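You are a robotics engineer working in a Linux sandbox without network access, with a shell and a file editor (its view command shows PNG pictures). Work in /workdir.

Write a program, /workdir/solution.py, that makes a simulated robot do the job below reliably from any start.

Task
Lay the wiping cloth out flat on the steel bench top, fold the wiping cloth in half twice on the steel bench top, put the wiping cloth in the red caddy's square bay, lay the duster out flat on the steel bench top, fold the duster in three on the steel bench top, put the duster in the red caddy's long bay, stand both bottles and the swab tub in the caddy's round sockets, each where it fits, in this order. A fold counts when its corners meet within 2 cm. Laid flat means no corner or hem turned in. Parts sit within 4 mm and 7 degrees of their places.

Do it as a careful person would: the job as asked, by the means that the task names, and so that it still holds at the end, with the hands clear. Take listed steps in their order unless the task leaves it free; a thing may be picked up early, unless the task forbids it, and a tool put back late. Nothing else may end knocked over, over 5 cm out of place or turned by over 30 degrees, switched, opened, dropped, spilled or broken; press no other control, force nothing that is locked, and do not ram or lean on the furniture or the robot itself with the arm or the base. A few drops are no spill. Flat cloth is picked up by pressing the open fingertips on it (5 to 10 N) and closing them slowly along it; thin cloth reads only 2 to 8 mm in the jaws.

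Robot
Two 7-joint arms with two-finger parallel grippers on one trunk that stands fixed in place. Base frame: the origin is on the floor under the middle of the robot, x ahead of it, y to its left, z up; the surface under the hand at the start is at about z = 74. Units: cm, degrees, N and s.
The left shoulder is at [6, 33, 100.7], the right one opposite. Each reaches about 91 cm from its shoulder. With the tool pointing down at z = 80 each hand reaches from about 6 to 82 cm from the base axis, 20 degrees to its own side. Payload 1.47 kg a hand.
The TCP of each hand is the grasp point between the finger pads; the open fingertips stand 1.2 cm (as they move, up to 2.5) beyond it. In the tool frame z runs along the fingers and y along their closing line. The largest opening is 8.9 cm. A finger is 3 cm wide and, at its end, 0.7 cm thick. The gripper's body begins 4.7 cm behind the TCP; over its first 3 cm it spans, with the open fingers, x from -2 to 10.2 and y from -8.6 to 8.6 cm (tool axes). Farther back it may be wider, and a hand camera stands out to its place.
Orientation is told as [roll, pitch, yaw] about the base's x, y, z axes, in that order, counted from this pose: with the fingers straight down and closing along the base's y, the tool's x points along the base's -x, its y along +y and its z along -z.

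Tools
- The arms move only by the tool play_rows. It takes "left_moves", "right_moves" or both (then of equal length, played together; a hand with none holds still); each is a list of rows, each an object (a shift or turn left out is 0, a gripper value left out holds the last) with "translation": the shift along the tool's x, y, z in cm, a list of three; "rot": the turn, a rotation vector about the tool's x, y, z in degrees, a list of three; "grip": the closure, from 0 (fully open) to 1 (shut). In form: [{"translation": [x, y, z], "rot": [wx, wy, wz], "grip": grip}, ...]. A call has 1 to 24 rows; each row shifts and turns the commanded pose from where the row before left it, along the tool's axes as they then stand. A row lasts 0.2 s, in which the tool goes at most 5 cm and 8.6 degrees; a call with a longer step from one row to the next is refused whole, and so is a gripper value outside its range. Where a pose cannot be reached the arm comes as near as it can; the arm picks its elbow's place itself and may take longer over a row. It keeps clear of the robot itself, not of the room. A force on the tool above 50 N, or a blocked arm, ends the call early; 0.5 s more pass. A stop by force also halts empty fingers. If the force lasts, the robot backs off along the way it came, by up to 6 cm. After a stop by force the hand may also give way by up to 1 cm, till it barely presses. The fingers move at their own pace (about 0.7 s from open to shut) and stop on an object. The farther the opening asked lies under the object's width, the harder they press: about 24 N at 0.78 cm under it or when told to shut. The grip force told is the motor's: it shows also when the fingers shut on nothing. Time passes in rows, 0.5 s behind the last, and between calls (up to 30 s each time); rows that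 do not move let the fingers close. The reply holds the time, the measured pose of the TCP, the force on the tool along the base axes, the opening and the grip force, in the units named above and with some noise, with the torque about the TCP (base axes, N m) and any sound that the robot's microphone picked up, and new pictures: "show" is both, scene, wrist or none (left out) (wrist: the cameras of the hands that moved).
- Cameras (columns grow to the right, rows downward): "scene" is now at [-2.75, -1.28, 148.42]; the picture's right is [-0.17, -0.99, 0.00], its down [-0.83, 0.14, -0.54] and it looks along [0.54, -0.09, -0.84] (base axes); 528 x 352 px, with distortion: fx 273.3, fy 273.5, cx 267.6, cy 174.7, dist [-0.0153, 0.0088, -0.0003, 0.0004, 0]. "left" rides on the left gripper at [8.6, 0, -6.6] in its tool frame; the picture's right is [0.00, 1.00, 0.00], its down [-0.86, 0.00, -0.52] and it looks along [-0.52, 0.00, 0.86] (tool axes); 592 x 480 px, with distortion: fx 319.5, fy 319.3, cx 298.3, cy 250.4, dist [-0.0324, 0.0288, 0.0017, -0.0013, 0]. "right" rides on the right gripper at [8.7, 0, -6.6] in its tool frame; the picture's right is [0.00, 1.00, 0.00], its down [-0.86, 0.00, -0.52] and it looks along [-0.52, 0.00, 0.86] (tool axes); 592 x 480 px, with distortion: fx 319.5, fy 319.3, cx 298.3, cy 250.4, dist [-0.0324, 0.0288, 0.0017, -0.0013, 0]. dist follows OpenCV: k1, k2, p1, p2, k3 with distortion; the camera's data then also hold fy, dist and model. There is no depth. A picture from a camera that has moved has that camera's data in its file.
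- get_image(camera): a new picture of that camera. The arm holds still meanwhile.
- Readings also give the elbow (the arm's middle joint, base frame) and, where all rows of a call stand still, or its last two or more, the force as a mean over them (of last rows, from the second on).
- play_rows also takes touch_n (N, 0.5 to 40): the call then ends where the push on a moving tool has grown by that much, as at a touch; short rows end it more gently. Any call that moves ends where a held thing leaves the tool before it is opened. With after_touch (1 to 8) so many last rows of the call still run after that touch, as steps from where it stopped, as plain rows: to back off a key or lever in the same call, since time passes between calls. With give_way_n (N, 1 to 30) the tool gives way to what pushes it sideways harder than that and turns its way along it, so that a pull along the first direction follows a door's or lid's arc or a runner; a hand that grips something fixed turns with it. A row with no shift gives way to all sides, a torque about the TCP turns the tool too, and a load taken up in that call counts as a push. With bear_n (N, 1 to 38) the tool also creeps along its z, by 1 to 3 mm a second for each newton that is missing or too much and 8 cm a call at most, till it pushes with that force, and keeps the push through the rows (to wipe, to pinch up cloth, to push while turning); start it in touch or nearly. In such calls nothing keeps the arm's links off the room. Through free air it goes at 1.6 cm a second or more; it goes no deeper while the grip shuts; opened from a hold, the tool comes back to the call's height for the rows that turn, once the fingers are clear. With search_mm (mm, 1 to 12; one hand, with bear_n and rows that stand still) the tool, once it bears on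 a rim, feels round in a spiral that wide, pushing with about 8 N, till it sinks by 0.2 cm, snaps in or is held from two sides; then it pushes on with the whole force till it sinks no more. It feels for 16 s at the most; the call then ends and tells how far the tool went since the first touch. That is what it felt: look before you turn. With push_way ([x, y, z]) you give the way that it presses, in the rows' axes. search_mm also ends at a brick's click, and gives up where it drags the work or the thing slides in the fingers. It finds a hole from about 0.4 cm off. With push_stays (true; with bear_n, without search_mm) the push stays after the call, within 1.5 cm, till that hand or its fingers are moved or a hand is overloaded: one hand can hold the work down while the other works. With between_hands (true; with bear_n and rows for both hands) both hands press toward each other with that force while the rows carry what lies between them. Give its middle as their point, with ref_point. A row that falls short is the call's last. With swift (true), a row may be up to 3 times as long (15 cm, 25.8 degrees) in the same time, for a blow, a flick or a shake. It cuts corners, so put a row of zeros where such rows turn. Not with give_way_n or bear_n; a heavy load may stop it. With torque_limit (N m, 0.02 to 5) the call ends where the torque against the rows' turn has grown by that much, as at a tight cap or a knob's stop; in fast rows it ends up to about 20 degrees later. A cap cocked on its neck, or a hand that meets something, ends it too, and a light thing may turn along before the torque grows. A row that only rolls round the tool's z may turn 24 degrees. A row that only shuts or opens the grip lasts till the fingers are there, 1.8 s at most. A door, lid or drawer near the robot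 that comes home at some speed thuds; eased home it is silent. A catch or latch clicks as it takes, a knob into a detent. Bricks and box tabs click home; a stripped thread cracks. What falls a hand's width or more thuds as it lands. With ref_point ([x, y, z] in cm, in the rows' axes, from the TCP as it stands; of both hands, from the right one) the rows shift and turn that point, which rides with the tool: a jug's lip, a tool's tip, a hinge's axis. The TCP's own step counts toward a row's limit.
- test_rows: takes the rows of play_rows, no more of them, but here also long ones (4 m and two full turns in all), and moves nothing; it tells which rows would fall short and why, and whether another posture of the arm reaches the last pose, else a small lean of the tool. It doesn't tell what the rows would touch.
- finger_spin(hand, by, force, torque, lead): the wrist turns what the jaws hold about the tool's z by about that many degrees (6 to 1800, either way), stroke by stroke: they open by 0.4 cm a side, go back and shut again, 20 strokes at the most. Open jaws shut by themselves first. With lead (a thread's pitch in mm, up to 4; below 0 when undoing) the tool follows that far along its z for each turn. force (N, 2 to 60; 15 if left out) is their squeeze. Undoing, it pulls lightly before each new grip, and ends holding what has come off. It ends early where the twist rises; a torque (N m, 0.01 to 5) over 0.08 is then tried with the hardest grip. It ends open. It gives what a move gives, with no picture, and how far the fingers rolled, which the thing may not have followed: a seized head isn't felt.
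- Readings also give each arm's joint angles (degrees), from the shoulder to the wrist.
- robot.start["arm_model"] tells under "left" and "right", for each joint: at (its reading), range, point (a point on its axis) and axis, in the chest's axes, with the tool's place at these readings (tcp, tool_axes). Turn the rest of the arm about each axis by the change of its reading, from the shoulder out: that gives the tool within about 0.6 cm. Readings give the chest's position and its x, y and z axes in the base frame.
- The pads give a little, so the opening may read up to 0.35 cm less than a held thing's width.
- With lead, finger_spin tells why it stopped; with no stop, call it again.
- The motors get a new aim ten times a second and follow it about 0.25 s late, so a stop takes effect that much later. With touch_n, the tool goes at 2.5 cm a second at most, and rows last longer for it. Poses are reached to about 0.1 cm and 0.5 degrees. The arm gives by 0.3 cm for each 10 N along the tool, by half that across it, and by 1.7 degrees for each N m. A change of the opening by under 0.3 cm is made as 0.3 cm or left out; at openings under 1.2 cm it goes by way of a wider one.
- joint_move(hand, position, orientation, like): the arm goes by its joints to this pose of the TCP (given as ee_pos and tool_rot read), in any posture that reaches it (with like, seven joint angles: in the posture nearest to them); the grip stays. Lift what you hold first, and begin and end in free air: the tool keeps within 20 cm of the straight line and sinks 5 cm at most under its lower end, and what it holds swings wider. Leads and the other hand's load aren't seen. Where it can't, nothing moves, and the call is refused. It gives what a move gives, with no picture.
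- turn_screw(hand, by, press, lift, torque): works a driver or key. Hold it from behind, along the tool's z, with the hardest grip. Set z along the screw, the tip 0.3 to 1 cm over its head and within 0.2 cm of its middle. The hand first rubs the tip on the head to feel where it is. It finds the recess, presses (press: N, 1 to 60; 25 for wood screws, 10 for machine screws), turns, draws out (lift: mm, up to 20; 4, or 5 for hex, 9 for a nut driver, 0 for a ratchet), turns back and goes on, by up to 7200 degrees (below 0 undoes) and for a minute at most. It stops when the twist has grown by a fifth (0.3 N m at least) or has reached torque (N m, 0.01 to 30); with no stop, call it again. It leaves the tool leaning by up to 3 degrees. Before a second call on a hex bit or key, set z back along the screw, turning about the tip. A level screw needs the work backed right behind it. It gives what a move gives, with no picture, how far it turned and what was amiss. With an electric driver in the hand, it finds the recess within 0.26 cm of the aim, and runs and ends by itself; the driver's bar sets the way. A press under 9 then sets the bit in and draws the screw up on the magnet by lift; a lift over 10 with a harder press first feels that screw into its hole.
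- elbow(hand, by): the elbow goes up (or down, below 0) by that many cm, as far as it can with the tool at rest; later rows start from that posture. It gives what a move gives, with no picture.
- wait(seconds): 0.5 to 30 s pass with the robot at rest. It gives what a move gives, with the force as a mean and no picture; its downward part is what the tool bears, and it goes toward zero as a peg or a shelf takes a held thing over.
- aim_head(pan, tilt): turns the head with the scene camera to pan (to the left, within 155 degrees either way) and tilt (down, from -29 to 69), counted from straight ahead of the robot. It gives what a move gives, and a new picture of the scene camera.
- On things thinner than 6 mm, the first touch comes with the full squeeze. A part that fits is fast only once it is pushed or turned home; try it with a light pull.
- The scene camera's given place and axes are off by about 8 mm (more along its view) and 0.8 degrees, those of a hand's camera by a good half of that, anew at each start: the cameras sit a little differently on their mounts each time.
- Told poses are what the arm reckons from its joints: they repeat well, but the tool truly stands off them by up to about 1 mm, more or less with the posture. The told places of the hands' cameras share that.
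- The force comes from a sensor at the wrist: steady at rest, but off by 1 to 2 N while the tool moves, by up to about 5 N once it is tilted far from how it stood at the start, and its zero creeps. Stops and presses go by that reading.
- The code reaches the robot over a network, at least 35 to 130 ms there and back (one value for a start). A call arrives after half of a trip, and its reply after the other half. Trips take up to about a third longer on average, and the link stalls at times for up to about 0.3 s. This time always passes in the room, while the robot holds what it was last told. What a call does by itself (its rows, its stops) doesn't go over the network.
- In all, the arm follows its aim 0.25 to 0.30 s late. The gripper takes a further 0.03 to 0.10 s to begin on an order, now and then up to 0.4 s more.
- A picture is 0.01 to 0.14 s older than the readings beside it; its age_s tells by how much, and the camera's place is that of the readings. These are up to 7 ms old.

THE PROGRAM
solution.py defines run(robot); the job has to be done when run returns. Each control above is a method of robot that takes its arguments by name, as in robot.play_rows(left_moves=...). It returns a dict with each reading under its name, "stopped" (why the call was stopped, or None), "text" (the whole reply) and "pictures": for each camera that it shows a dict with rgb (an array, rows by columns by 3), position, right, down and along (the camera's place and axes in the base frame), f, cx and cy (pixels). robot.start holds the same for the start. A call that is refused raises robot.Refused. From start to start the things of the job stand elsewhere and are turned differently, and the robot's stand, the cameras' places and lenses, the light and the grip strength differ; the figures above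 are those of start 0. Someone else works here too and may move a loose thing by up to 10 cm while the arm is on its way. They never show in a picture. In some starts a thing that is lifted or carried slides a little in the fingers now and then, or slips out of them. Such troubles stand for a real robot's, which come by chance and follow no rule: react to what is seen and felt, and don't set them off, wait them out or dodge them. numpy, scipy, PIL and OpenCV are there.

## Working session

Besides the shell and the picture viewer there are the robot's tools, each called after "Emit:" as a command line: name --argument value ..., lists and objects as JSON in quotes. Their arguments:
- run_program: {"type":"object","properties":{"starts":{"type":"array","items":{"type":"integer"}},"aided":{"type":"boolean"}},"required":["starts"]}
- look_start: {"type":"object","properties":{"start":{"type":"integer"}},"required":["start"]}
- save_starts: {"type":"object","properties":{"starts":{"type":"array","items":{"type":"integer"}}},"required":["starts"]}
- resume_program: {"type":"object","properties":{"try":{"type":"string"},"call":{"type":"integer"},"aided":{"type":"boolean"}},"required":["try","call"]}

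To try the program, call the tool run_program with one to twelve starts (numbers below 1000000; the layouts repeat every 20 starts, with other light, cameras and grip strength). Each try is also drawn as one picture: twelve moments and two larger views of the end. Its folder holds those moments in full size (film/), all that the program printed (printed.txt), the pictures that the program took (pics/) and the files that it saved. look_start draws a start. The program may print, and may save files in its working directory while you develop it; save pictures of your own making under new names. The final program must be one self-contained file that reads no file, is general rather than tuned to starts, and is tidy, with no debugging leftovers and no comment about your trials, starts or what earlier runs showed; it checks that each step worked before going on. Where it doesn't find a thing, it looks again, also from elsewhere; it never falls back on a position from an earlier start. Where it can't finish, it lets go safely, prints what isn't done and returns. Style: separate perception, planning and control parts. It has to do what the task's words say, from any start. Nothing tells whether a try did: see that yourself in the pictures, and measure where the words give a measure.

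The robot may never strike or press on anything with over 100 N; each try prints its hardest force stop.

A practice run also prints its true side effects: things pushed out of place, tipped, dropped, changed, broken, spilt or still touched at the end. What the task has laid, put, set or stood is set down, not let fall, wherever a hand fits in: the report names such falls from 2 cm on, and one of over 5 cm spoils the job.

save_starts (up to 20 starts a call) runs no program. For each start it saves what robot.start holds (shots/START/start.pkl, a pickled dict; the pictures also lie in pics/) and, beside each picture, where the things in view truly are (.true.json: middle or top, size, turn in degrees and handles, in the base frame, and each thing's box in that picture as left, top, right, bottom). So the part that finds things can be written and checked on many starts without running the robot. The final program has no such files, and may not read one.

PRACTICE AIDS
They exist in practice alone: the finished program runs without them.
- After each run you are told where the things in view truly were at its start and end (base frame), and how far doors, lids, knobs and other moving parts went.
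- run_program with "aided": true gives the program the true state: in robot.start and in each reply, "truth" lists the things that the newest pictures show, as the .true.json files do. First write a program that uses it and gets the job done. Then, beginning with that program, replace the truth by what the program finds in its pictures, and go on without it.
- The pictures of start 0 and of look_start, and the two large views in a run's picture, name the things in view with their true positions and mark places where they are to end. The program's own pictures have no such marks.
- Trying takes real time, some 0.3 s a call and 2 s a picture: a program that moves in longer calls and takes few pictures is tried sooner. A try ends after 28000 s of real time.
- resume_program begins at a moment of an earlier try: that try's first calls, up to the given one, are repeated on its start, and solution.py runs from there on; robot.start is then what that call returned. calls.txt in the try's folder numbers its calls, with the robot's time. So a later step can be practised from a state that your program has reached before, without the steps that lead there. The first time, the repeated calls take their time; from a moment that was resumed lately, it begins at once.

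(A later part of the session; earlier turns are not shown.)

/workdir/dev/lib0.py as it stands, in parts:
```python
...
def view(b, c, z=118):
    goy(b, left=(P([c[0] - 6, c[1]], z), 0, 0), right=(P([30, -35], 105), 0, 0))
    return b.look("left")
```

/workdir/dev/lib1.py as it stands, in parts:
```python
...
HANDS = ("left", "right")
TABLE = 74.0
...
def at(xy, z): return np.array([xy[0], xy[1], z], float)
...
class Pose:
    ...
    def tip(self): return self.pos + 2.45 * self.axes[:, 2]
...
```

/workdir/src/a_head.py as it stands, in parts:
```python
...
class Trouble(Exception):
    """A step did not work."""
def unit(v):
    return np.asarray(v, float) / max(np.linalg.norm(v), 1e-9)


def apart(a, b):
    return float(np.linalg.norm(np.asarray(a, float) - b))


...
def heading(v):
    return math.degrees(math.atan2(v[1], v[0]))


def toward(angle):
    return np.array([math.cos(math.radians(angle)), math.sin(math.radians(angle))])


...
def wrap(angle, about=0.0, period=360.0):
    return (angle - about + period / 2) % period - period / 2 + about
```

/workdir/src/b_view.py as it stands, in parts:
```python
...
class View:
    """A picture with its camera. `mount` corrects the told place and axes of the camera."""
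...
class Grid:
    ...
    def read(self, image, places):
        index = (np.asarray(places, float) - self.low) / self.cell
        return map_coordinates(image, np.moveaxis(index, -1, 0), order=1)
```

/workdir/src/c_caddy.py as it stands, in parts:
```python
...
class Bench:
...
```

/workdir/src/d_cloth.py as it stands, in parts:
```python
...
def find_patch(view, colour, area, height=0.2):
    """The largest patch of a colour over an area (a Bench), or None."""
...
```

```bash
cd /workdir; cat dev/e4.py; echo; echo ------; cat dev/e12.py; echo; echo -----; cat dev/e13.py; echo; echo ----; cat dev/e16.py; ls runs; cut -c1-220 runs/004_start0/log.txt 2>/dev/null | tail -20
```

```text
def run(robot):
    b = Bot(robot); N = "wiping cloth"
    C = b.corners(N)
    b.call("joint_move", hand="right", position=[45, -25, 100], orientation=[0, 0, 90], like=[10, 0, 0, 120, 0, 60, 100])
    b.call("joint_move", hand="left", position=[50, 25, 100], orientation=[0, 0, -90], like=[10, 0, 0, 120, 0, 60, 100]); log(b.pose, b.s["left_joint angles"], b.s["right_joint angles"])
    ex = unit(C[3] - C[0] + C[2] - C[1]); ey = unit(C[0] - C[1] + C[3] - C[2]); a = 3.8
    G = {"left": (C[3] - a * ex - 1.8 * ey, ex, yaw_for(ex, 270)), "right": (C[2] - a * ex + 1.8 * ey, ex, yaw_for(ex, 90))}
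    Tg = {"left": C[0] + a * ex - 1.8 * ey, "right": C[1] + a * ex + 1.8 * ey}
    nip(b, G); b.look("left", N, "nipped")
    A = {h: arc(G[h][0], Tg[h], 8.5, 0.5, yaw=G[h][2]) for h in G}
    b.go(step=2.5, **{h: A[h][:4] for h in G}); b.look("left", N, "mid")
    b.go(step=2.5, **{h: A[h][4:] for h in G}); b.look("left", N, "down")
    release(b, HANDS, 4); b.look("left", N, "released")
    b.go(left=Pose(at([40, 8], 105), 180), right=Pose(at([40, -25], 100), 180)); b.look("left", N, "fold 1")
    C = b.corners(N)
    L = (C[0] + C[3]) / 2 + 7 * ex; R = (C[1] + C[2]) / 2 + 7 * ex; a = 4.6
    nip(b, {"left": (L - a * ey, ey, yaw_for(ey, 180))}, w=3.8, layers=2); b.look("left", N, "nipped")
    A = arc(L - a * ey, R + a * ey, 8.5, 0.9, yaw=b.pose["left"].yaw)
    b.go(step=2.5, left=A[:4]); b.look("left", N, "mid")
    b.go(step=2.5, left=A[4:]); b.look("left", N, "down")
    release(b, ["left"], 5); b.look("left", N, "released")
    b.go(left=Pose(at([40, 0], 100), 180)); b.look("left", N, "fold 2")
    b.go(left=Pose(at([40, 30], 105), 180))
    C = b.corners(N); R = C.mean(0) + 7 * ex; a = 5.6
    nip(b, {"right": (R + a * ey, -ey, yaw_for(ey, 180))}, w=4.8, layers=4, hover=86); b.look("right", N, "nipped")
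    p = b.pose["right"]
    b.go(step=2, right=[p.by(y=4, z=6), p.by(y=5, z=18)]); b.look("right", N, "lifted"); b.look("scene", N)
    bay = np.array([34.4, -38.0]); end = bay + [0, -7.4 + a]
    b.go(step=3, right=[tip_pose(at(end + [0, 7], 92), 180), tip_pose(at(end + [0, 7], 85), 180)]); b.look("right", N, "over")
    b.go(step=1.5, right=[tip_pose(at(end + [0, 4], 82), 180), tip_pose(at(end, 75.8), 180)]); b.look("right", N, "down")
    release(b, ["right"], 6); b.go(right=Pose(at(bay + [-5, 0], 100), 180)); b.look("right", N, "placed")

------
def run(robot):
    b = Bot(robot); N = "wiping cloth"; w = 4.0; L = 29.3
    C = b.corners(N)
    b.call("joint_move", hand="right", position=[45, -25, 100], orientation=[0, 0, 135], like=[10, 0, 0, 120, 0, 60, 30])
    b.call("joint_move", hand="left", position=[50, 25, 100], orientation=[0, 0, -135], like=[10, 0, 0, 120, 0, 60, 30])
    m = C.mean(0); D = [unit(m - c) for c in C]; S = {"left": (C[0], D[0], 225), "right": (C[1], D[1], 135)}
    gather(b, {h: (Pose(c + 1.5 * d, yaw_for(d, y)), d * (w / 2 - .15)) for h, (c, d, y) in S.items()}, w)
    b.look("left", N, "pinched")
    m, rel = frame(b, HANDS); a = 3.35 * .707; G = L - a; ex = np.array([1., 0]); X0 = np.array([44., 5.])
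    P = lambda s, z: at(X0 + s * ex, TABLE + z)
    carry(b, rel, [m + [0, 0, 3], P(-1, G - 6), P(-4, G + 2.5)] + [P(-4, G + 2.5)] * 8, step=2.5); b.st("hung", *HANDS); b.look("scene", N, "hung")
    top = L / 2 - a
    carry(b, rel, [P(-1, G + 1), P(2, G - 1.5), P(L / 2 + 2, top - 1)] + [P(L / 2 + 2, top - 1)] * 2); b.look("left", N, "half"); b.look("right"); b.look("scene")
    C = b.corners(N); t = (C[2] + C[3]) / 2 + a * ex; log("target", t)
    s = b.pose["left"].tip * .5 + b.pose["right"].tip * .5
    path = [at(s[:2] + (t - s[:2]) * u, TABLE + 0.6 + (s[2] - TABLE - .6) * z) for u, z in [(.15, .98), (.4, .8), (.7, .48), (.9, .2), (1, 0)]]
    carry(b, rel, path, step=1.5); b.st("down", *HANDS); b.look("left", N, "down")
    spread_open(b, {h: S[h][1] for h in S}, w); b.look("left", N, "released")
    b.go(left=Pose(at([55, 5], 102), 180, gap=8.9), right=Pose(at([40, -30], 100), 180, gap=8.9)); b.look("left", N, "fold 1")
    log("CALL", b.n)

-----
def run(robot):
    b = Bot(robot); N = "wiping cloth"; w = 4.5; L = 29.6
    C = b.corners(N)
    b.call("joint_move", hand="right", position=[45, -25, 100], orientation=[0, 0, 90], like=[10, 0, 0, 120, 0, 60, 100])
    b.call("joint_move", hand="left", position=[50, 25, 100], orientation=[0, 0, -90], like=[10, 0, 0, 120, 0, 60, 100])
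    ex = unit(C[3] - C[0] + C[2] - C[1]); ey = unit(C[0] - C[1] + C[3] - C[2])
    M = {"left": C[0] + L / 2 * unit(C[3] - C[0]) - 2.5 * ey, "right": C[1] + L / 2 * unit(C[2] - C[1]) + 2.5 * ey}; Y = {"left": yaw_for(ex, 270), "right": yaw_for(ex, 90)}
    gather(b, {h: (Pose(M[h], Y[h]), (0, 0)) for h in M}, w); b.look("left", N, "pinched")
    m, rel = frame(b, HANDS); G = (L - w) / 2; d = np.array([ey[1], -ey[0]]) * -1
    P = lambda s, z: at(m[:2] + s * d, TABLE + z)
    carry(b, rel, [P(0, G - 2)], step=2); carry(b, rel, [P(0, G + 2.5)] * 8, step=1); b.st("hung", *HANDS); b.look("scene", N, "hung"); b.look("left", N, "hung")
    carry(b, rel, [P(0.7, G + 1.2), P(2.5, G - 0.5), P(G + 3, 1.5), P(G + 5, 0.8)], step=1.2); b.st("down", *HANDS); b.look("left", N, "down")
    spread_open(b, {h: d * 0 for h in M}, 3.5); b.look("left", N, "released")
    b.go(left=Pose(at([50, 5], 102), 180, gap=8.9), right=Pose(at([40, -30], 100), 180, gap=8.9)); b.look("left", N, "fold 1")
    log("CALL", b.n)

----
def run(robot):
    b = Bot(robot); N = "wiping cloth"; w = 4.5; L = 29.6
    C = b.corners(N)
    b.call("joint_move", hand="right", position=[45, -25, 100], orientation=[0, 0, -90], like=[10, 0, 0, 120, 0, 60, -60])
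    b.call("joint_move", hand="left", position=[50, 25, 100], orientation=[0, 0, -90], like=[10, 0, 0, 120, 0, 60, 100])
    A = C[0] + L / 2 * unit(C[3] - C[0]); B = C[1] + L / 2 * unit(C[2] - C[1]); G = (L - w) / 2
    mid_fold(b, N, (A + B) / 2, heading(A - B), 12.2, G, 20, np.array([45., 14]), toward(110), inward=True)
    b.go(left=Pose(at([50, 12], 102), 180, gap=8.9), right=Pose(at([40, -25], 100), 180, gap=8.9)); b.look("left", N, "fold 1")
    log("CALL", b.n)
    C = b.corners(N); e = C[0] - C[1] + C[3] - C[2]; s = wrap(heading(e) + 90, 100, 180); mid = C.mean(0) + 7.3 * toward(s)
    run_pairs(b, [pair(mid, 92, s, 12, 12, gap=4.5)])
    mid_fold(b, N, mid, s, 4.8, G, 90, np.array([40., 5]), toward(180), force=13, layers=2, lean=12)
    b.go(left=Pose(at([45, 35], 100), 180, gap=8.9), right=Pose(at([50, 5], 95), 180, gap=8.9)); b.look("right", N, "fold 2")
    log("CALL", b.n)
002_start11
003_start0
004_start0
004_start12
004_start17
004_start18
004_start4
004_start6
005_start0
006_start0
007_start0
008_start0
009_start0
010_start0
011_start0
012_start0
012_start1
012_start10
012_start11
012_start15
012_start18
012_start2
012_start9
013_start0
014_start0
015_start0
016_start0
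017_start0
018_start0
019_start0
020_start0
```

```bash
cd /workdir; cat dev/e3.py; echo; cat dev/e2.py | head -30; python3 - <<'EOF'
import json
T=json.load(open('shots/0/pics/000_scene.true.json'))
for t in T['things']: print(t)
EOF
cut -c1-200 runs/018_start0/log.txt | tail -22; cut -c1-200 runs/020_start0/log.txt | tail -24
```

```text
def run(robot):
    b = Bot(robot); N = "wiping cloth"
    log(b.pose)
    b.go(left=Pose(at([45, 20], 100), 0)); b.spin(left=270, right=-270)
    for w, inset, force in [(4, 0.0, 7), (4, 1.0, 7), (4, -0.8, 7), (3, 0, 7), (5, 0, 7), (3, 2.6, 7), (4, 0, 4)]:
        b.go(left=Pose(at([45, 20], 100), 270, gap=w))
        b.look("left", N, f"before w={w} inset={inset}"); C = b.corners(N)
        c = C[0]; ex = unit(C[3] - C[0]); ey = unit(C[1] - C[0])
        spot = c + inset * ex + 1.6 * ey
        pinch(b, {"left": (spot, wrap(heading(ex) - 90, 270, 180))}, w=w, force=force)
        b.go(left=b.pose["left"].by(x=1.0, z=3), step=2); b.st("lifted", "left")
        b.look("left", N, "lifted")
        b.go(left=b.pose["left"].by(x=-2.5, z=-2.8), step=2); release(b, ["left"])

def run(robot):
    b = Bot(robot); b.yaw = {"left": 0, "right": 0}
    bench = np.array(truth(b, "steel bench top")["top"][:2])
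    du = truth(b, "duster"); wc = truth(b, "wiping cloth")
    pinch(b, {"left": (du["centre"][:2], 90)}, w=8)
    park = bench + [-5, 50]
    goy(b, left=[(P(du["centre"], 100), None, 1), (P(park, 100), None, 1), (P(park, 80), None, 1)]); release(b, ["left"], 8, 15)
    C = np.array(wc["own_corners"])[:, :2]; m = np.array(wc["centre"][:2])
    dl, dr = unit(C[3] - m), unit(C[2] - m)
    yl, yr = close_yaw("left", dl, 0), close_yaw("right", dr, 0)
    goy(b, right=(P(C[2] + [0, -15], 100), yr, 0.5))
    pinch(b, {"left": (C[3] - 1.3 * dl, yl), "right": (C[2] - 1.3 * dr, yr)})
    b.look("left"); b.look("right")
    yc = bench[1] + 17; x0 = bench[0] - 28; S = 12
    al = b.yaw["left"] + (90 - math.degrees(math.atan2(dl[1], dl[0]))); ar = b.yaw["right"] + (-90 - math.degrees(math.atan2(dr[1], dr[0])))
    print(al, ar)
    goy(b, step=3, left=[(b.pos("left") + [0, 0, 14], None, 1), (P([x0 + 4, yc + S], 108), al, 1)], right=[(b.pos("right") + [0, 0, 14], None, 1), (P([x0 + 4, yc - S], 108), ar, 1)])
    b.look("scene")
    for i in range(6):
        goy(b, left=[(b.pos("left") + [0, 0.3, 0], None, 1)] + [(None, None, 1)] * 2, right=[(b.pos("right") - [0, 0.3, 0], None, 1)] + [(None, None, 1)] * 2)
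        print("span", np.linalg.norm(b.pos("left") - b.pos("right")), b.s["left_wrist_force"], b.s["right_wrist_force"], b.s["left_grip_width"], b.s["right_grip_width"])
        if b.s["right_wrist_force"][1] - b.s["left_wrist_force"][1] > 4: break
    b.look("scene")
    S = np.linalg.norm(b.pos("left") - b.pos("right")) / 2 - 0.2
    path = [(x0, 105), (x0 + 8, 99), (x0 + 32, 78), (x0 + 36, 77)]
    goy(b, step=2.5, left=[(P([x, yc + S], z), None, 1) for x, z in path], right=[(P([x, yc - S], z), None, 1) for x, z in path])
    b.look("scene")
    release(b, HANDS)
    b.look("left")
    view(b, [x0 + 22, yc])
{'name': 'wiping cloth', 'centre': [32.4, 20.4, 75.8], 'corners': [[43.9, 12.1, 74.2], [39.1, 27.9, 74.1], [24.5, 28.3, 74.6], [38.2, 6.0, 74.8]], 'top_z': 79.9, 'own_corners': [[28.6, 28.5, 74.2], [30.3, 18.9, 74.1], [39.1, 6.9, 74.1], [39.1, 27.9, 74.1]], 'lies_open': 0.34, 'box': [134, 183, 220, 254]}
{'name': 'steel bench top', 'top': [56.0, -10.0, 74.0], 'size': [128.0, 70.0], 'yaw': -90.0}
{'name': "red caddy's square bay", 'top': [34.4, -38.0, 74.4], 'size': [18.6, 18.6], 'yaw': -90.0}
{'name': 'duster', 'centre': [56.7, 19.1, 75.8], 'corners': [[62.9, 22.0, 75.7], [55.7, 29.6, 74.5], [49.5, 21.5, 74.8], [58.2, 7.1, 74.1]], 'top_z': 81.1, 'own_corners': [[55.7, 29.6, 74.5], [56.5, 20.4, 74.1], [58.2, 7.1, 74.1], [54.9, 22.5, 77.9]], 'lies_open': 0.24, 'box': [145, 138, 213, 173]}
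{'name': "red caddy's long bay", 'top': [40.5, -54.1, 74.4], 'size': [12.6, 30.8], 'yaw': -90.0}
{'name': 'degreaser bottle', 'centre': [67.1, -54.5, 79.8], 'size': [4.2, 4.2, 11.6], 'yaw': -174.0, 'tilt': 0, 'foot_top_z': [74.0, 85.6], 'box': [366, 81, 385, 111]}
{'name': 'swab tub', 'centre': [69.4, -25.1, 77.8], 'size': [5.6, 5.6, 7.6], 'yaw': 173.0, 'tilt': 0, 'foot_top_z': [74.0, 81.6], 'box': [288, 92, 305, 118]}
{'name': 'primer bottle', 'centre': [79.9, -36.3, 79.0], 'size': [3.0, 3.0, 10.0], 'yaw': -106.0, 'tilt': 0, 'foot_top_z': [74.0, 84.0], 'box': [313, 70, 323, 93]}
{'name': 'caddy', 'centre': [40.5, -44.5, 75.5], 'size': [32.4, 31.6, 3.0], 'yaw': -90.0, 'tilt': 0, 'foot_top_z': [74.0, 77.0], 'box': [314, 121, 446, 218]}
[3] t=87.0 real=86 pinched right: pos [42.71, 5.31, 76.6] yaw 181 F [0.2, -0.9, 15.0] w 0.35 gf 24.1
[4]    pinched truth [[48.7, 19.2, 74.1], [49.7, -7.7, 74.1], [49.8, -8.1, 74.2], [48.3, 18.1, 74.3]] open 0.44 top 77.6
   short right [42.7  5.3 87. ] 181 [42.48  5.12 85.99] 181
[6] t=92.5 real=104 hung right: pos [42.69, 5.3, 92.49] yaw 181 F [-0.1, -0.4, -0.1] w 0.35 gf 23.8
[7]    hung truth [[47.7, 6.6, 75.6], [48.3, 4.6, 76.1], [49.1, 3.4, 76.5], [47.3, 6.8, 77.0]] open 0.07 top 92.1
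[8]    hung truth [[47.7, 6.6, 75.6], [48.3, 4.5, 76.1], [49.1, 3.3, 76.5], [47.4, 6.7, 77.0]] open 0.07 top 92.1
[9] t=97.9 real=124 down right: pos [43.2, -12.34, 77.67] yaw 181 F [0.4, -0.3, 0.4] w 0.35 gf 23.6
[10]    down truth [[47.9, 2.1, 74.1], [48.3, 1.5, 74.2], [49.4, -0.2, 74.5], [46.6, 1.7, 74.6]] open 0.24 top 77.6
[12]    released truth [[47.9, 2.1, 74.1], [48.3, 1.5, 74.2], [49.4, -0.2, 74.5], [46.7, 1.7, 74.6]] open 0.27 top 77.5
[14]    fold 2 truth [[47.9, 2.1, 74.1], [48.3, 1.5, 74.2], [49.4, -0.2, 74.5], [46.7, 1.7, 74.6]] open 0.27 top 77.5
CALL 14
[4] t=67.0 real=50 pinched left: pos [54.12, 17.1, 76.62] yaw 271 F [0.1, 0.0, 6.8] w 0.26 gf 12.3
[4] t=67.0 real=50 pinched right: pos [54.56, -7.2, 76.58] yaw 271 F [1.0, -0.8, 6.9] w 0.29 gf 11.9
[5]    pinched truth [[41.2, 20.3, 74.1], [41.6, -9.3, 74.1], [66.0, -10.7, 74.1], [66.6, 18.8, 74.1]] open 0.87 top 76.1
[8] t=75.4 real=87 hung left: pos [62.46, 1.66, 91.52] yaw 200 F [0.2, 0.0, 0.1] w 0.26 gf 12.5
[8] t=75.4 real=87 hung right: pos [39.54, -6.7, 91.55] yaw 200 F [0.0, -0.5, 0.2] w 0.26 gf 11.5
[9]    hung truth [[65.0, 3.1, 75.7], [37.1, -5.6, 76.0], [36.0, -8.1, 77.3], [63.5, 2.3, 76.4]] open 0.1 top 90.5
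[11]    down truth [[63.5, 7.5, 74.1], [36.3, -0.7, 74.1], [33.9, -2.1, 74.1], [61.8, 6.7, 74.1]] open 0.48 top 76.3
[14]    fold 1 truth [[63.5, 7.5, 74.1], [36.4, -0.8, 74.1], [33.9, -2.2, 74.1], [61.8, 6.7, 74.1]] open 0.51 top 75.8
CALL 14
[17] t=100.5 real=175 pinched left: pos [45.36, 14.47, 76.84] yaw 287 F [-1.6, -0.2, 13.3] w 0.35 gf 23.9
[17] t=100.5 real=175 pinched right: pos [48.42, 5.2, 76.9] yaw 107 F [-2.1, -2.0, 13.0] w 0.83 gf 2.7
[18]    pinched truth [[62.4, 7.4, 74.1], [38.9, -0.5, 74.1], [36.2, -1.8, 74.1], [60.0, 6.3, 74.1]] open 0.44 top 76.4
   short right [48.3  4.7 80.4] 107 [48.08  4.64 79.63] 108
[20] t=107.6 real=223 hung left: pos [57.57, 10.32, 91.3] yaw 270 F [-1.7, -2.8, -0.2] w 0.35 gf 23.7
[20] t=107.6 real=223 hung right: pos [57.69, -0.4, 91.41] yaw 90 F [0.2, 2.2, 0.1] w 0.29 gf 14.6
[21]    hung truth [[59.7, -0.6, 74.1], [58.0, -1.6, 77.1], [56.2, -2.8, 75.6], [58.7, -1.9, 77.6]] open 0.09 top 90.2
[23]    down truth [[54.7, -2.0, 74.1], [50.2, -2.5, 75.1], [51.0, -3.5, 74.3], [51.1, -3.1, 75.2]] open 0.24 top 76.6
[26]    fold 2 truth [[55.4, -1.6, 74.1], [51.1, -2.4, 75.3], [51.6, -3.4, 74.3], [52.0, -2.8, 75.2]] open 0.27 top 76.6
CALL 26
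```

```bash
cd /workdir; cat > src/f_plan.py <<'EOF'


# ================================================================ planning

SHOULDERS = {"left": np.array([6.0, 33.0, 100.7]), "right": np.array([6.0, -33.0, 100.7])}
UPPER_ARM, FOREARM, WRIST_BEHIND, WRIST_ASIDE = 29.8, 35.1, 24.7, 7.6
FINGERTIP = 2.45
WIDEST = 8.9
TRAVEL_HEIGHT = TABLE + 16.0


@dataclass
class Pose:
    """A hand: the point between its shut fingertips, its turn about the vertical, the way its fingers
    swing out of the vertical (a level vector in degrees), and its opening (None keeps it)."""
    tip: np.ndarray
    yaw: float
    lean: np.ndarray = field(default_factory=lambda: np.zeros(2))
    gap: float = None

    @property
    def axes(self):
        tilt = Rotation.from_rotvec([self.lean[1], -self.lean[0], 0], degrees=True)
        return (tilt * Rotation.from_euler("z", self.yaw, degrees=True)).as_matrix() @ np.diag([-1.0, 1.0, -1.0])

    @property
    def tcp(self):
        return self.tip - FINGERTIP * self.axes[:, 2]

    @property
    def xy(self):
        return self.tip[:2]

    def but(self, **changes):
        return replace(self, **changes)

    def moved(self, shift=(0.0, 0.0), up=0.0):
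        return self.but(tip=self.tip + at(shift, up))

    def raised_to(self, z):
        return self.but(tip=at(self.tip, z))

    def blend(self, other, share):
        return Pose(self.tip + share * (other.tip - self.tip), self.yaw + share * (other.yaw - self.yaw),
                    self.lean + share * (other.lean - self.lean), other.gap)


def fingers_short(gap):
    """How far the fingertips draw back as the hand opens."""
    return FINGERTIP - float(np.interp(gap, [0, 2.2, 4.0, 6.2, 8.9], [2.44, 2.53, 2.44, 2.08, 1.25]))


def wrist_of(hand, pose):
    along = pose.axes[:, 2]
    behind = pose.tcp - WRIST_BEHIND * along
    back = SHOULDERS[hand] - behind
    return behind + WRIST_ASIDE * unit(back - (back @ along) * along)


def in_reach(hand, pose):
    return apart(wrist_of(hand, pose), SHOULDERS[hand]) < UPPER_ARM + FOREARM - 1.5


def within_reach(hand, pose):
    """The pose, leaning away from the shoulder as much as it takes to reach it."""
    away = unit(pose.xy - SHOULDERS[hand][:2])
    for lean in range(0, 50, 2):
        leaning = pose.but(lean=pose.lean + lean * away)
        if in_reach(hand, leaning):
            break
    return leaning


def middle_yaw(hand, place):
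    """The yaw in the middle of the wrist's range."""
    return 180 + heading(np.asarray(place)[:2] - SHOULDERS[hand][:2])


def wrist_strain(hand, pose):
    return abs(pose.yaw - middle_yaw(hand, pose.tip))


def closing_yaw(hand, place, direction):
    """The easiest yaw at which the fingers close along a direction."""
    return wrap(heading(direction) - 90, middle_yaw(hand, place), 180)


def bulk(hand, pose):
    """Spheres (x, y, z, radius) that hold a hand, its camera and its forearm."""
    half = (WIDEST if pose.gap is None else pose.gap) / 2
    own = np.array([[0, half, 1, 1.6], [0, -half, 1, 1.6], [0, half, -2, 1.8], [0, -half, -2, 1.8],
                    [0, half + 1.6, -6, 2.4], [0, -half - 1.6, -6, 2.4], [8.6, 0, -7.8, 3.2], [6, 0, -11, 3.0],
                    [0, 0, -12, 5.4], [0, 0, -16, 5.4], [0, 0, -20, 5.4], [0, 0, -25, 5.4]], float)
    own[:, :3] = pose.tcp + own[:, :3] @ pose.axes.T
    wrist = wrist_of(hand, pose)
    span = min(apart(wrist, SHOULDERS[hand]), UPPER_ARM + FOREARM)
    back = unit(SHOULDERS[hand] - wrist)
    along = (FOREARM ** 2 + span ** 2 - UPPER_ARM ** 2) / (2 * span)
    elbow = wrist + along * back + math.sqrt(max(FOREARM ** 2 - along ** 2, 0)) * unit([0, 0, 1] - back[2] * back)
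    return np.vstack([own, [[*(wrist + share * (elbow - wrist)), 6.0] for share in (0, 0.2, 0.4, 0.6, 0.8)]])


def room_between(first, second):
    """The smallest gap between two sets of spheres."""
    return float((np.linalg.norm(first[:, None, :3] - second[:, :3], axis=2) - first[:, 3:] - second[:, 3]).min())


def hands_room(poses):
    return room_between(*(bulk(hand, poses[hand]) for hand in HANDS))


def view_pose(hand, place, yaw, height):
    """A pose from which the hand's camera, `height` above the bench, has a place in the middle of its free view."""
    pose = Pose(at(place, TABLE + height - 9.0), yaw, gap=WIDEST)
    return within_reach(hand, pose.moved(-toward(yaw) * (0.33 * height - 8.6)))
EOF
cat > src/h_arms.py <<'EOF'


# ================================================================ control

class Arms:
    """Moves the two hands and takes pictures."""

    def __init__(self, robot):
        self.robot = robot
        self.readings = dict(robot.start)
        self.mounts = {}

    def call(self, tool, **arguments):
        try:
            reply = getattr(self.robot, tool)(**arguments)
        except self.robot.Refused as refusal:
            raise Trouble(f"{tool} was refused: {refusal}") from refusal
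        self.readings.update(reply)
        return reply

    def look(self, camera):
        picture = self.call("get_image", camera=camera)["pictures"][camera]
        return View(picture, camera, self.mounts.get(camera, np.zeros(6)))

    def opening(self, hand):
        return self.readings[hand + "_grip_width"]

    def force(self, hand):
        return np.array(self.readings[hand + "_wrist_force"], float)

    def pose(self, hand):
        tcp = np.array(self.readings[hand + "_ee_pos"], float)
        turn = Rotation.from_euler("xyz", self.readings[hand + "_tool_rot"], degrees=True)
        along = turn.apply([0, 0, -1])
        lean = unit(along[:2]) * math.degrees(math.acos(min(1.0, -along[2])))
        level = Rotation.from_rotvec([-lean[1], lean[0], 0], degrees=True) * turn
        roll = self.readings[hand + "_joint angles"][6] * (1 if hand == "left" else -1)
        return Pose(tcp + FINGERTIP * along, wrap(heading(level.apply([1, 0, 0])), middle_yaw(hand, tcp) + roll), lean)

    def poses(self, hands=HANDS):
        return {hand: self.pose(hand) for hand in hands}

    def play(self, rows, **options):
        return self.call("play_rows", **{hand + "_moves": moves for hand, moves in rows.items()}, **options)

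    def rows(self, hand, path):
        rows, last = [], self.pose(hand)
        for pose in path:
            rows.append({"translation": (last.axes.T @ (pose.tcp - last.tcp)).tolist(),
                         "rot": Rotation.from_matrix(last.axes.T @ pose.axes).as_rotvec(degrees=True).tolist()})
            if pose.gap is not None:
                rows[-1]["grip"] = closure(pose.gap)
            last = pose
        return rows

    def follow(self, waypoints, step=4.2, turn=7.5, **options):
        """Move through waypoints (hand -> Pose) on straight lines. Returns why it was stopped, or None."""
        last, path = self.poses(waypoints[0]), []
        for goal in waypoints:
            goal = {hand: within_reach(hand, pose) for hand, pose in goal.items()}
            count = max(math.ceil(max(apart(goal[hand].tcp, last[hand].tcp) / step, 1,
                                      math.hypot(goal[hand].yaw - last[hand].yaw,
                                                 apart(goal[hand].lean, last[hand].lean)) / turn)) for hand in goal)
            path += [{hand: last[hand].blend(goal[hand], (k + 1) / count) for hand in goal} for k in range(count)]
            last = goal
        for first in range(0, len(path), 24):
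            part = path[first:first + 24]
            stopped = self.play({hand: self.rows(hand, [row[hand] for row in part]) for hand in last},
                                **options)["stopped"]
            if stopped:
                return stopped
            if any(apart(self.pose(hand).tip, pose.tip) > 1.5 for hand, pose in part[-1].items()):
                return "a hand fell short"
        return None

    def move(self, *waypoints, **options):
        stopped = self.follow(waypoints, **options)
        if stopped:
            raise Trouble(stopped)

    def spin(self, yaws):
        turns = {hand: yaw - self.pose(hand).yaw for hand, yaw in yaws.items()}
        count = math.ceil(max(map(abs, turns.values())) / 23)
        if count > 1:
            self.play({hand: [{"rot": [0, 0, -turn / count]}] * count for hand, turn in turns.items()})

    def travel(self, goals):
        """Take empty hands up, over and down to their goals, keeping them off each other."""
        goals = {hand: within_reach(hand, pose) for hand, pose in goals.items()}
        risen = {hand: pose.raised_to(max(pose.tip[2], TRAVEL_HEIGHT)) for hand, pose in self.poses(goals).items()}
        if any(self.pose(hand).tip[2] < TRAVEL_HEIGHT - 1 for hand in goals):
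            self.move(risen)
        over = {hand: pose.raised_to(max(pose.tip[2], TRAVEL_HEIGHT)) for hand, pose in goals.items()}
        turned = {hand: risen[hand].but(yaw=goals[hand].yaw) for hand in goals}
        if not self._free([turned, over]) or any(wrist_strain(*item) > 165 for item in turned.items()):
            if self._free([over]):
                return self.move(over, goals)
            self.move({hand: aside(hand, pose) for hand, pose in self.poses().items()})
        self.spin({hand: pose.yaw for hand, pose in goals.items()})
        return self.move(over, goals)

    def _free(self, waypoints):
        last = self.poses()
        for goal in waypoints:
            goal = {**last, **goal}
            for share in np.linspace(0.1, 1, 10):
                if hands_room({hand: last[hand].blend(goal[hand], share) for hand in HANDS}) < 1.5:
                    return False
            last = goal
        return True

    def open(self, hands, gap):
        self.play({hand: [{"grip": closure(gap)}] * 2 for hand in hands})

    def pinch(self, grips, force=7.0, thickness=0.2):
        """Press the open fingertips on cloth and shut them along it. `grips` holds (Pose, shift while shutting)."""
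        self.move({hand: pose.raised_to(TABLE + 0.4 + thickness - fingers_short(pose.gap)
                                        + 0.025 * apart(pose.lean, 0)) for hand, (pose, _) in grips.items()}, step=3)
        rows = {}
        for hand, (pose, shift) in grips.items():
            slide = (self.pose(hand).axes.T @ at(np.divide(shift, 6), 0)).tolist()
            rows[hand] = [{}] * 3 + [{"grip": closure(pose.gap * (5 - k) / 6), "translation": slide} for k in range(6)]
            rows[hand] += [{"grip": 1.0}] * 3
        self.play(rows, bear_n=force)
        for _ in range(3):
            before = {hand: self.opening(hand) for hand in grips}
            if max(before.values()) < 0.4:
                break
            self.play({hand: [{"grip": 1.0}] * 3 for hand in grips}, bear_n=3.0)
            if all(before[hand] - self.opening(hand) < 0.05 for hand in grips):
                break
        self.follow([{hand: pose.moved(up=1.5) for hand, pose in self.poses(grips).items()}], step=0.8)

    def holds_cloth(self, hand):
        return self.opening(hand) > 0.08


def closure(gap):
    return float(np.clip(1 - gap / WIDEST, 0, 1))
EOF
cat >> src/f_plan.py <<'EOF'


def aside(hand, pose):
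    """A place on the hand's own side where it can turn freely."""
    y = max(pose.tip[1], 35.0) if hand == "left" else min(pose.tip[1], -15.0)
    return Pose(np.array([38.0, y, max(pose.tip[2], TRAVEL_HEIGHT + 5)]), pose.yaw)
EOF
```

```text
(no output)
```

```bash
cd /workdir; cat > dev/t.py <<'EOF'
import sys,pickle,numpy as np,cv2,time,json
exec(''.join(open(f'src/{n}.py').read() for n in ['a_head','b_view','c_caddy','d_cloth']))
np.set_printoptions(precision=1,suppress=True,linewidth=200)
R={'blue':[],'yellow':[]}
for s in range(20):
    st=pickle.load(open(f'shots/{s}/start.pkl','rb')); T={t['name']:t for t in json.load(open(f'shots/{s}/pics/000_scene.true.json'))['things']}
    v=View(st['pictures']['left'],'left'); bc=np.array(T['steel bench top']['top'][:2]); b=Bench(bc[0]-35,bc[0]+35,bc[1]-64,bc[1]+64)
    for k,n in (('blue','wiping cloth'),('yellow','duster')):
        p=find_patch(v,k,b,1.2)
        if p and p.whole and n in T: R[k].append((p.area/T[n]['lies_open'])**.5)
    near=bc[0]-35; cl=bc[1]-34.5+16.2; xc=max(near+22,44); yc=max(cl+22,3)
    print(s,xc,round(yc),[(n[:3],(np.array(T[n]['centre'][:2])-[xc,yc]).round().tolist()) for n in ('degreaser bottle','swab tub','primer bottle') if n in T and T[n]['centre'][1]>yc-36])
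print({k:(np.mean(v),np.std(v)) for k,v in R.items()})
EOF
python3 dev/t.py
```

```text
0 44 3 [('swa', [25.0, -28.0])]
1 44 14 [('deg', [21.0, -24.0]), ('pri', [30.0, -25.0])]
2 44 24 [('deg', [25.0, -24.0])]
3 44 4 [('deg', [27.0, -15.0])]
4 44 3 [('swa', [25.0, -24.0]), ('pri', [34.0, -28.0])]
5 44 14 [('deg', [20.0, -12.0]), ('pri', [29.0, -28.0])]
6 48.0 3 [('deg', [24.0, -32.0]), ('swa', [21.0, -16.0])]
7 44 4 [('deg', [22.0, -24.0])]
8 44 4 [('swa', [29.0, -26.0]), ('pri', [38.0, -34.0])]
9 44 14 [('deg', [12.0, -12.0])]
10 48.0 9 [('deg', [8.0, -8.0])]
11 58.0 9 [('deg', [10.0, -10.0]), ('swa', [19.0, -35.0]), ('pri', [27.0, -32.0])]
12 48.0 3 [('deg', [24.0, -17.0]), ('pri', [22.0, -28.0])]
13 44 14 [('swa', [28.0, -20.0])]
14 44 4 [('swa', [22.0, -23.0])]
15 53.0 19 [('swa', [27.0, -19.0])]
16 48.0 14 [('deg', [30.0, -17.0])]
17 48.0 4 [('deg', [18.0, -13.0]), ('swa', [34.0, -21.0]), ('pri', [19.0, -31.0])]
18 53.0 3 [('deg', [20.0, -28.0]), ('pri', [12.0, -25.0])]
19 48.0 3 [('swa', [13.0, -15.0]), ('pri', [18.0, -30.0])]
{'blue': (np.float64(28.890262671564944), np.float64(0.6605180106630557)), 'yellow': (np.float64(26.849277031004632), np.float64(0.7168476682718958))}
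```

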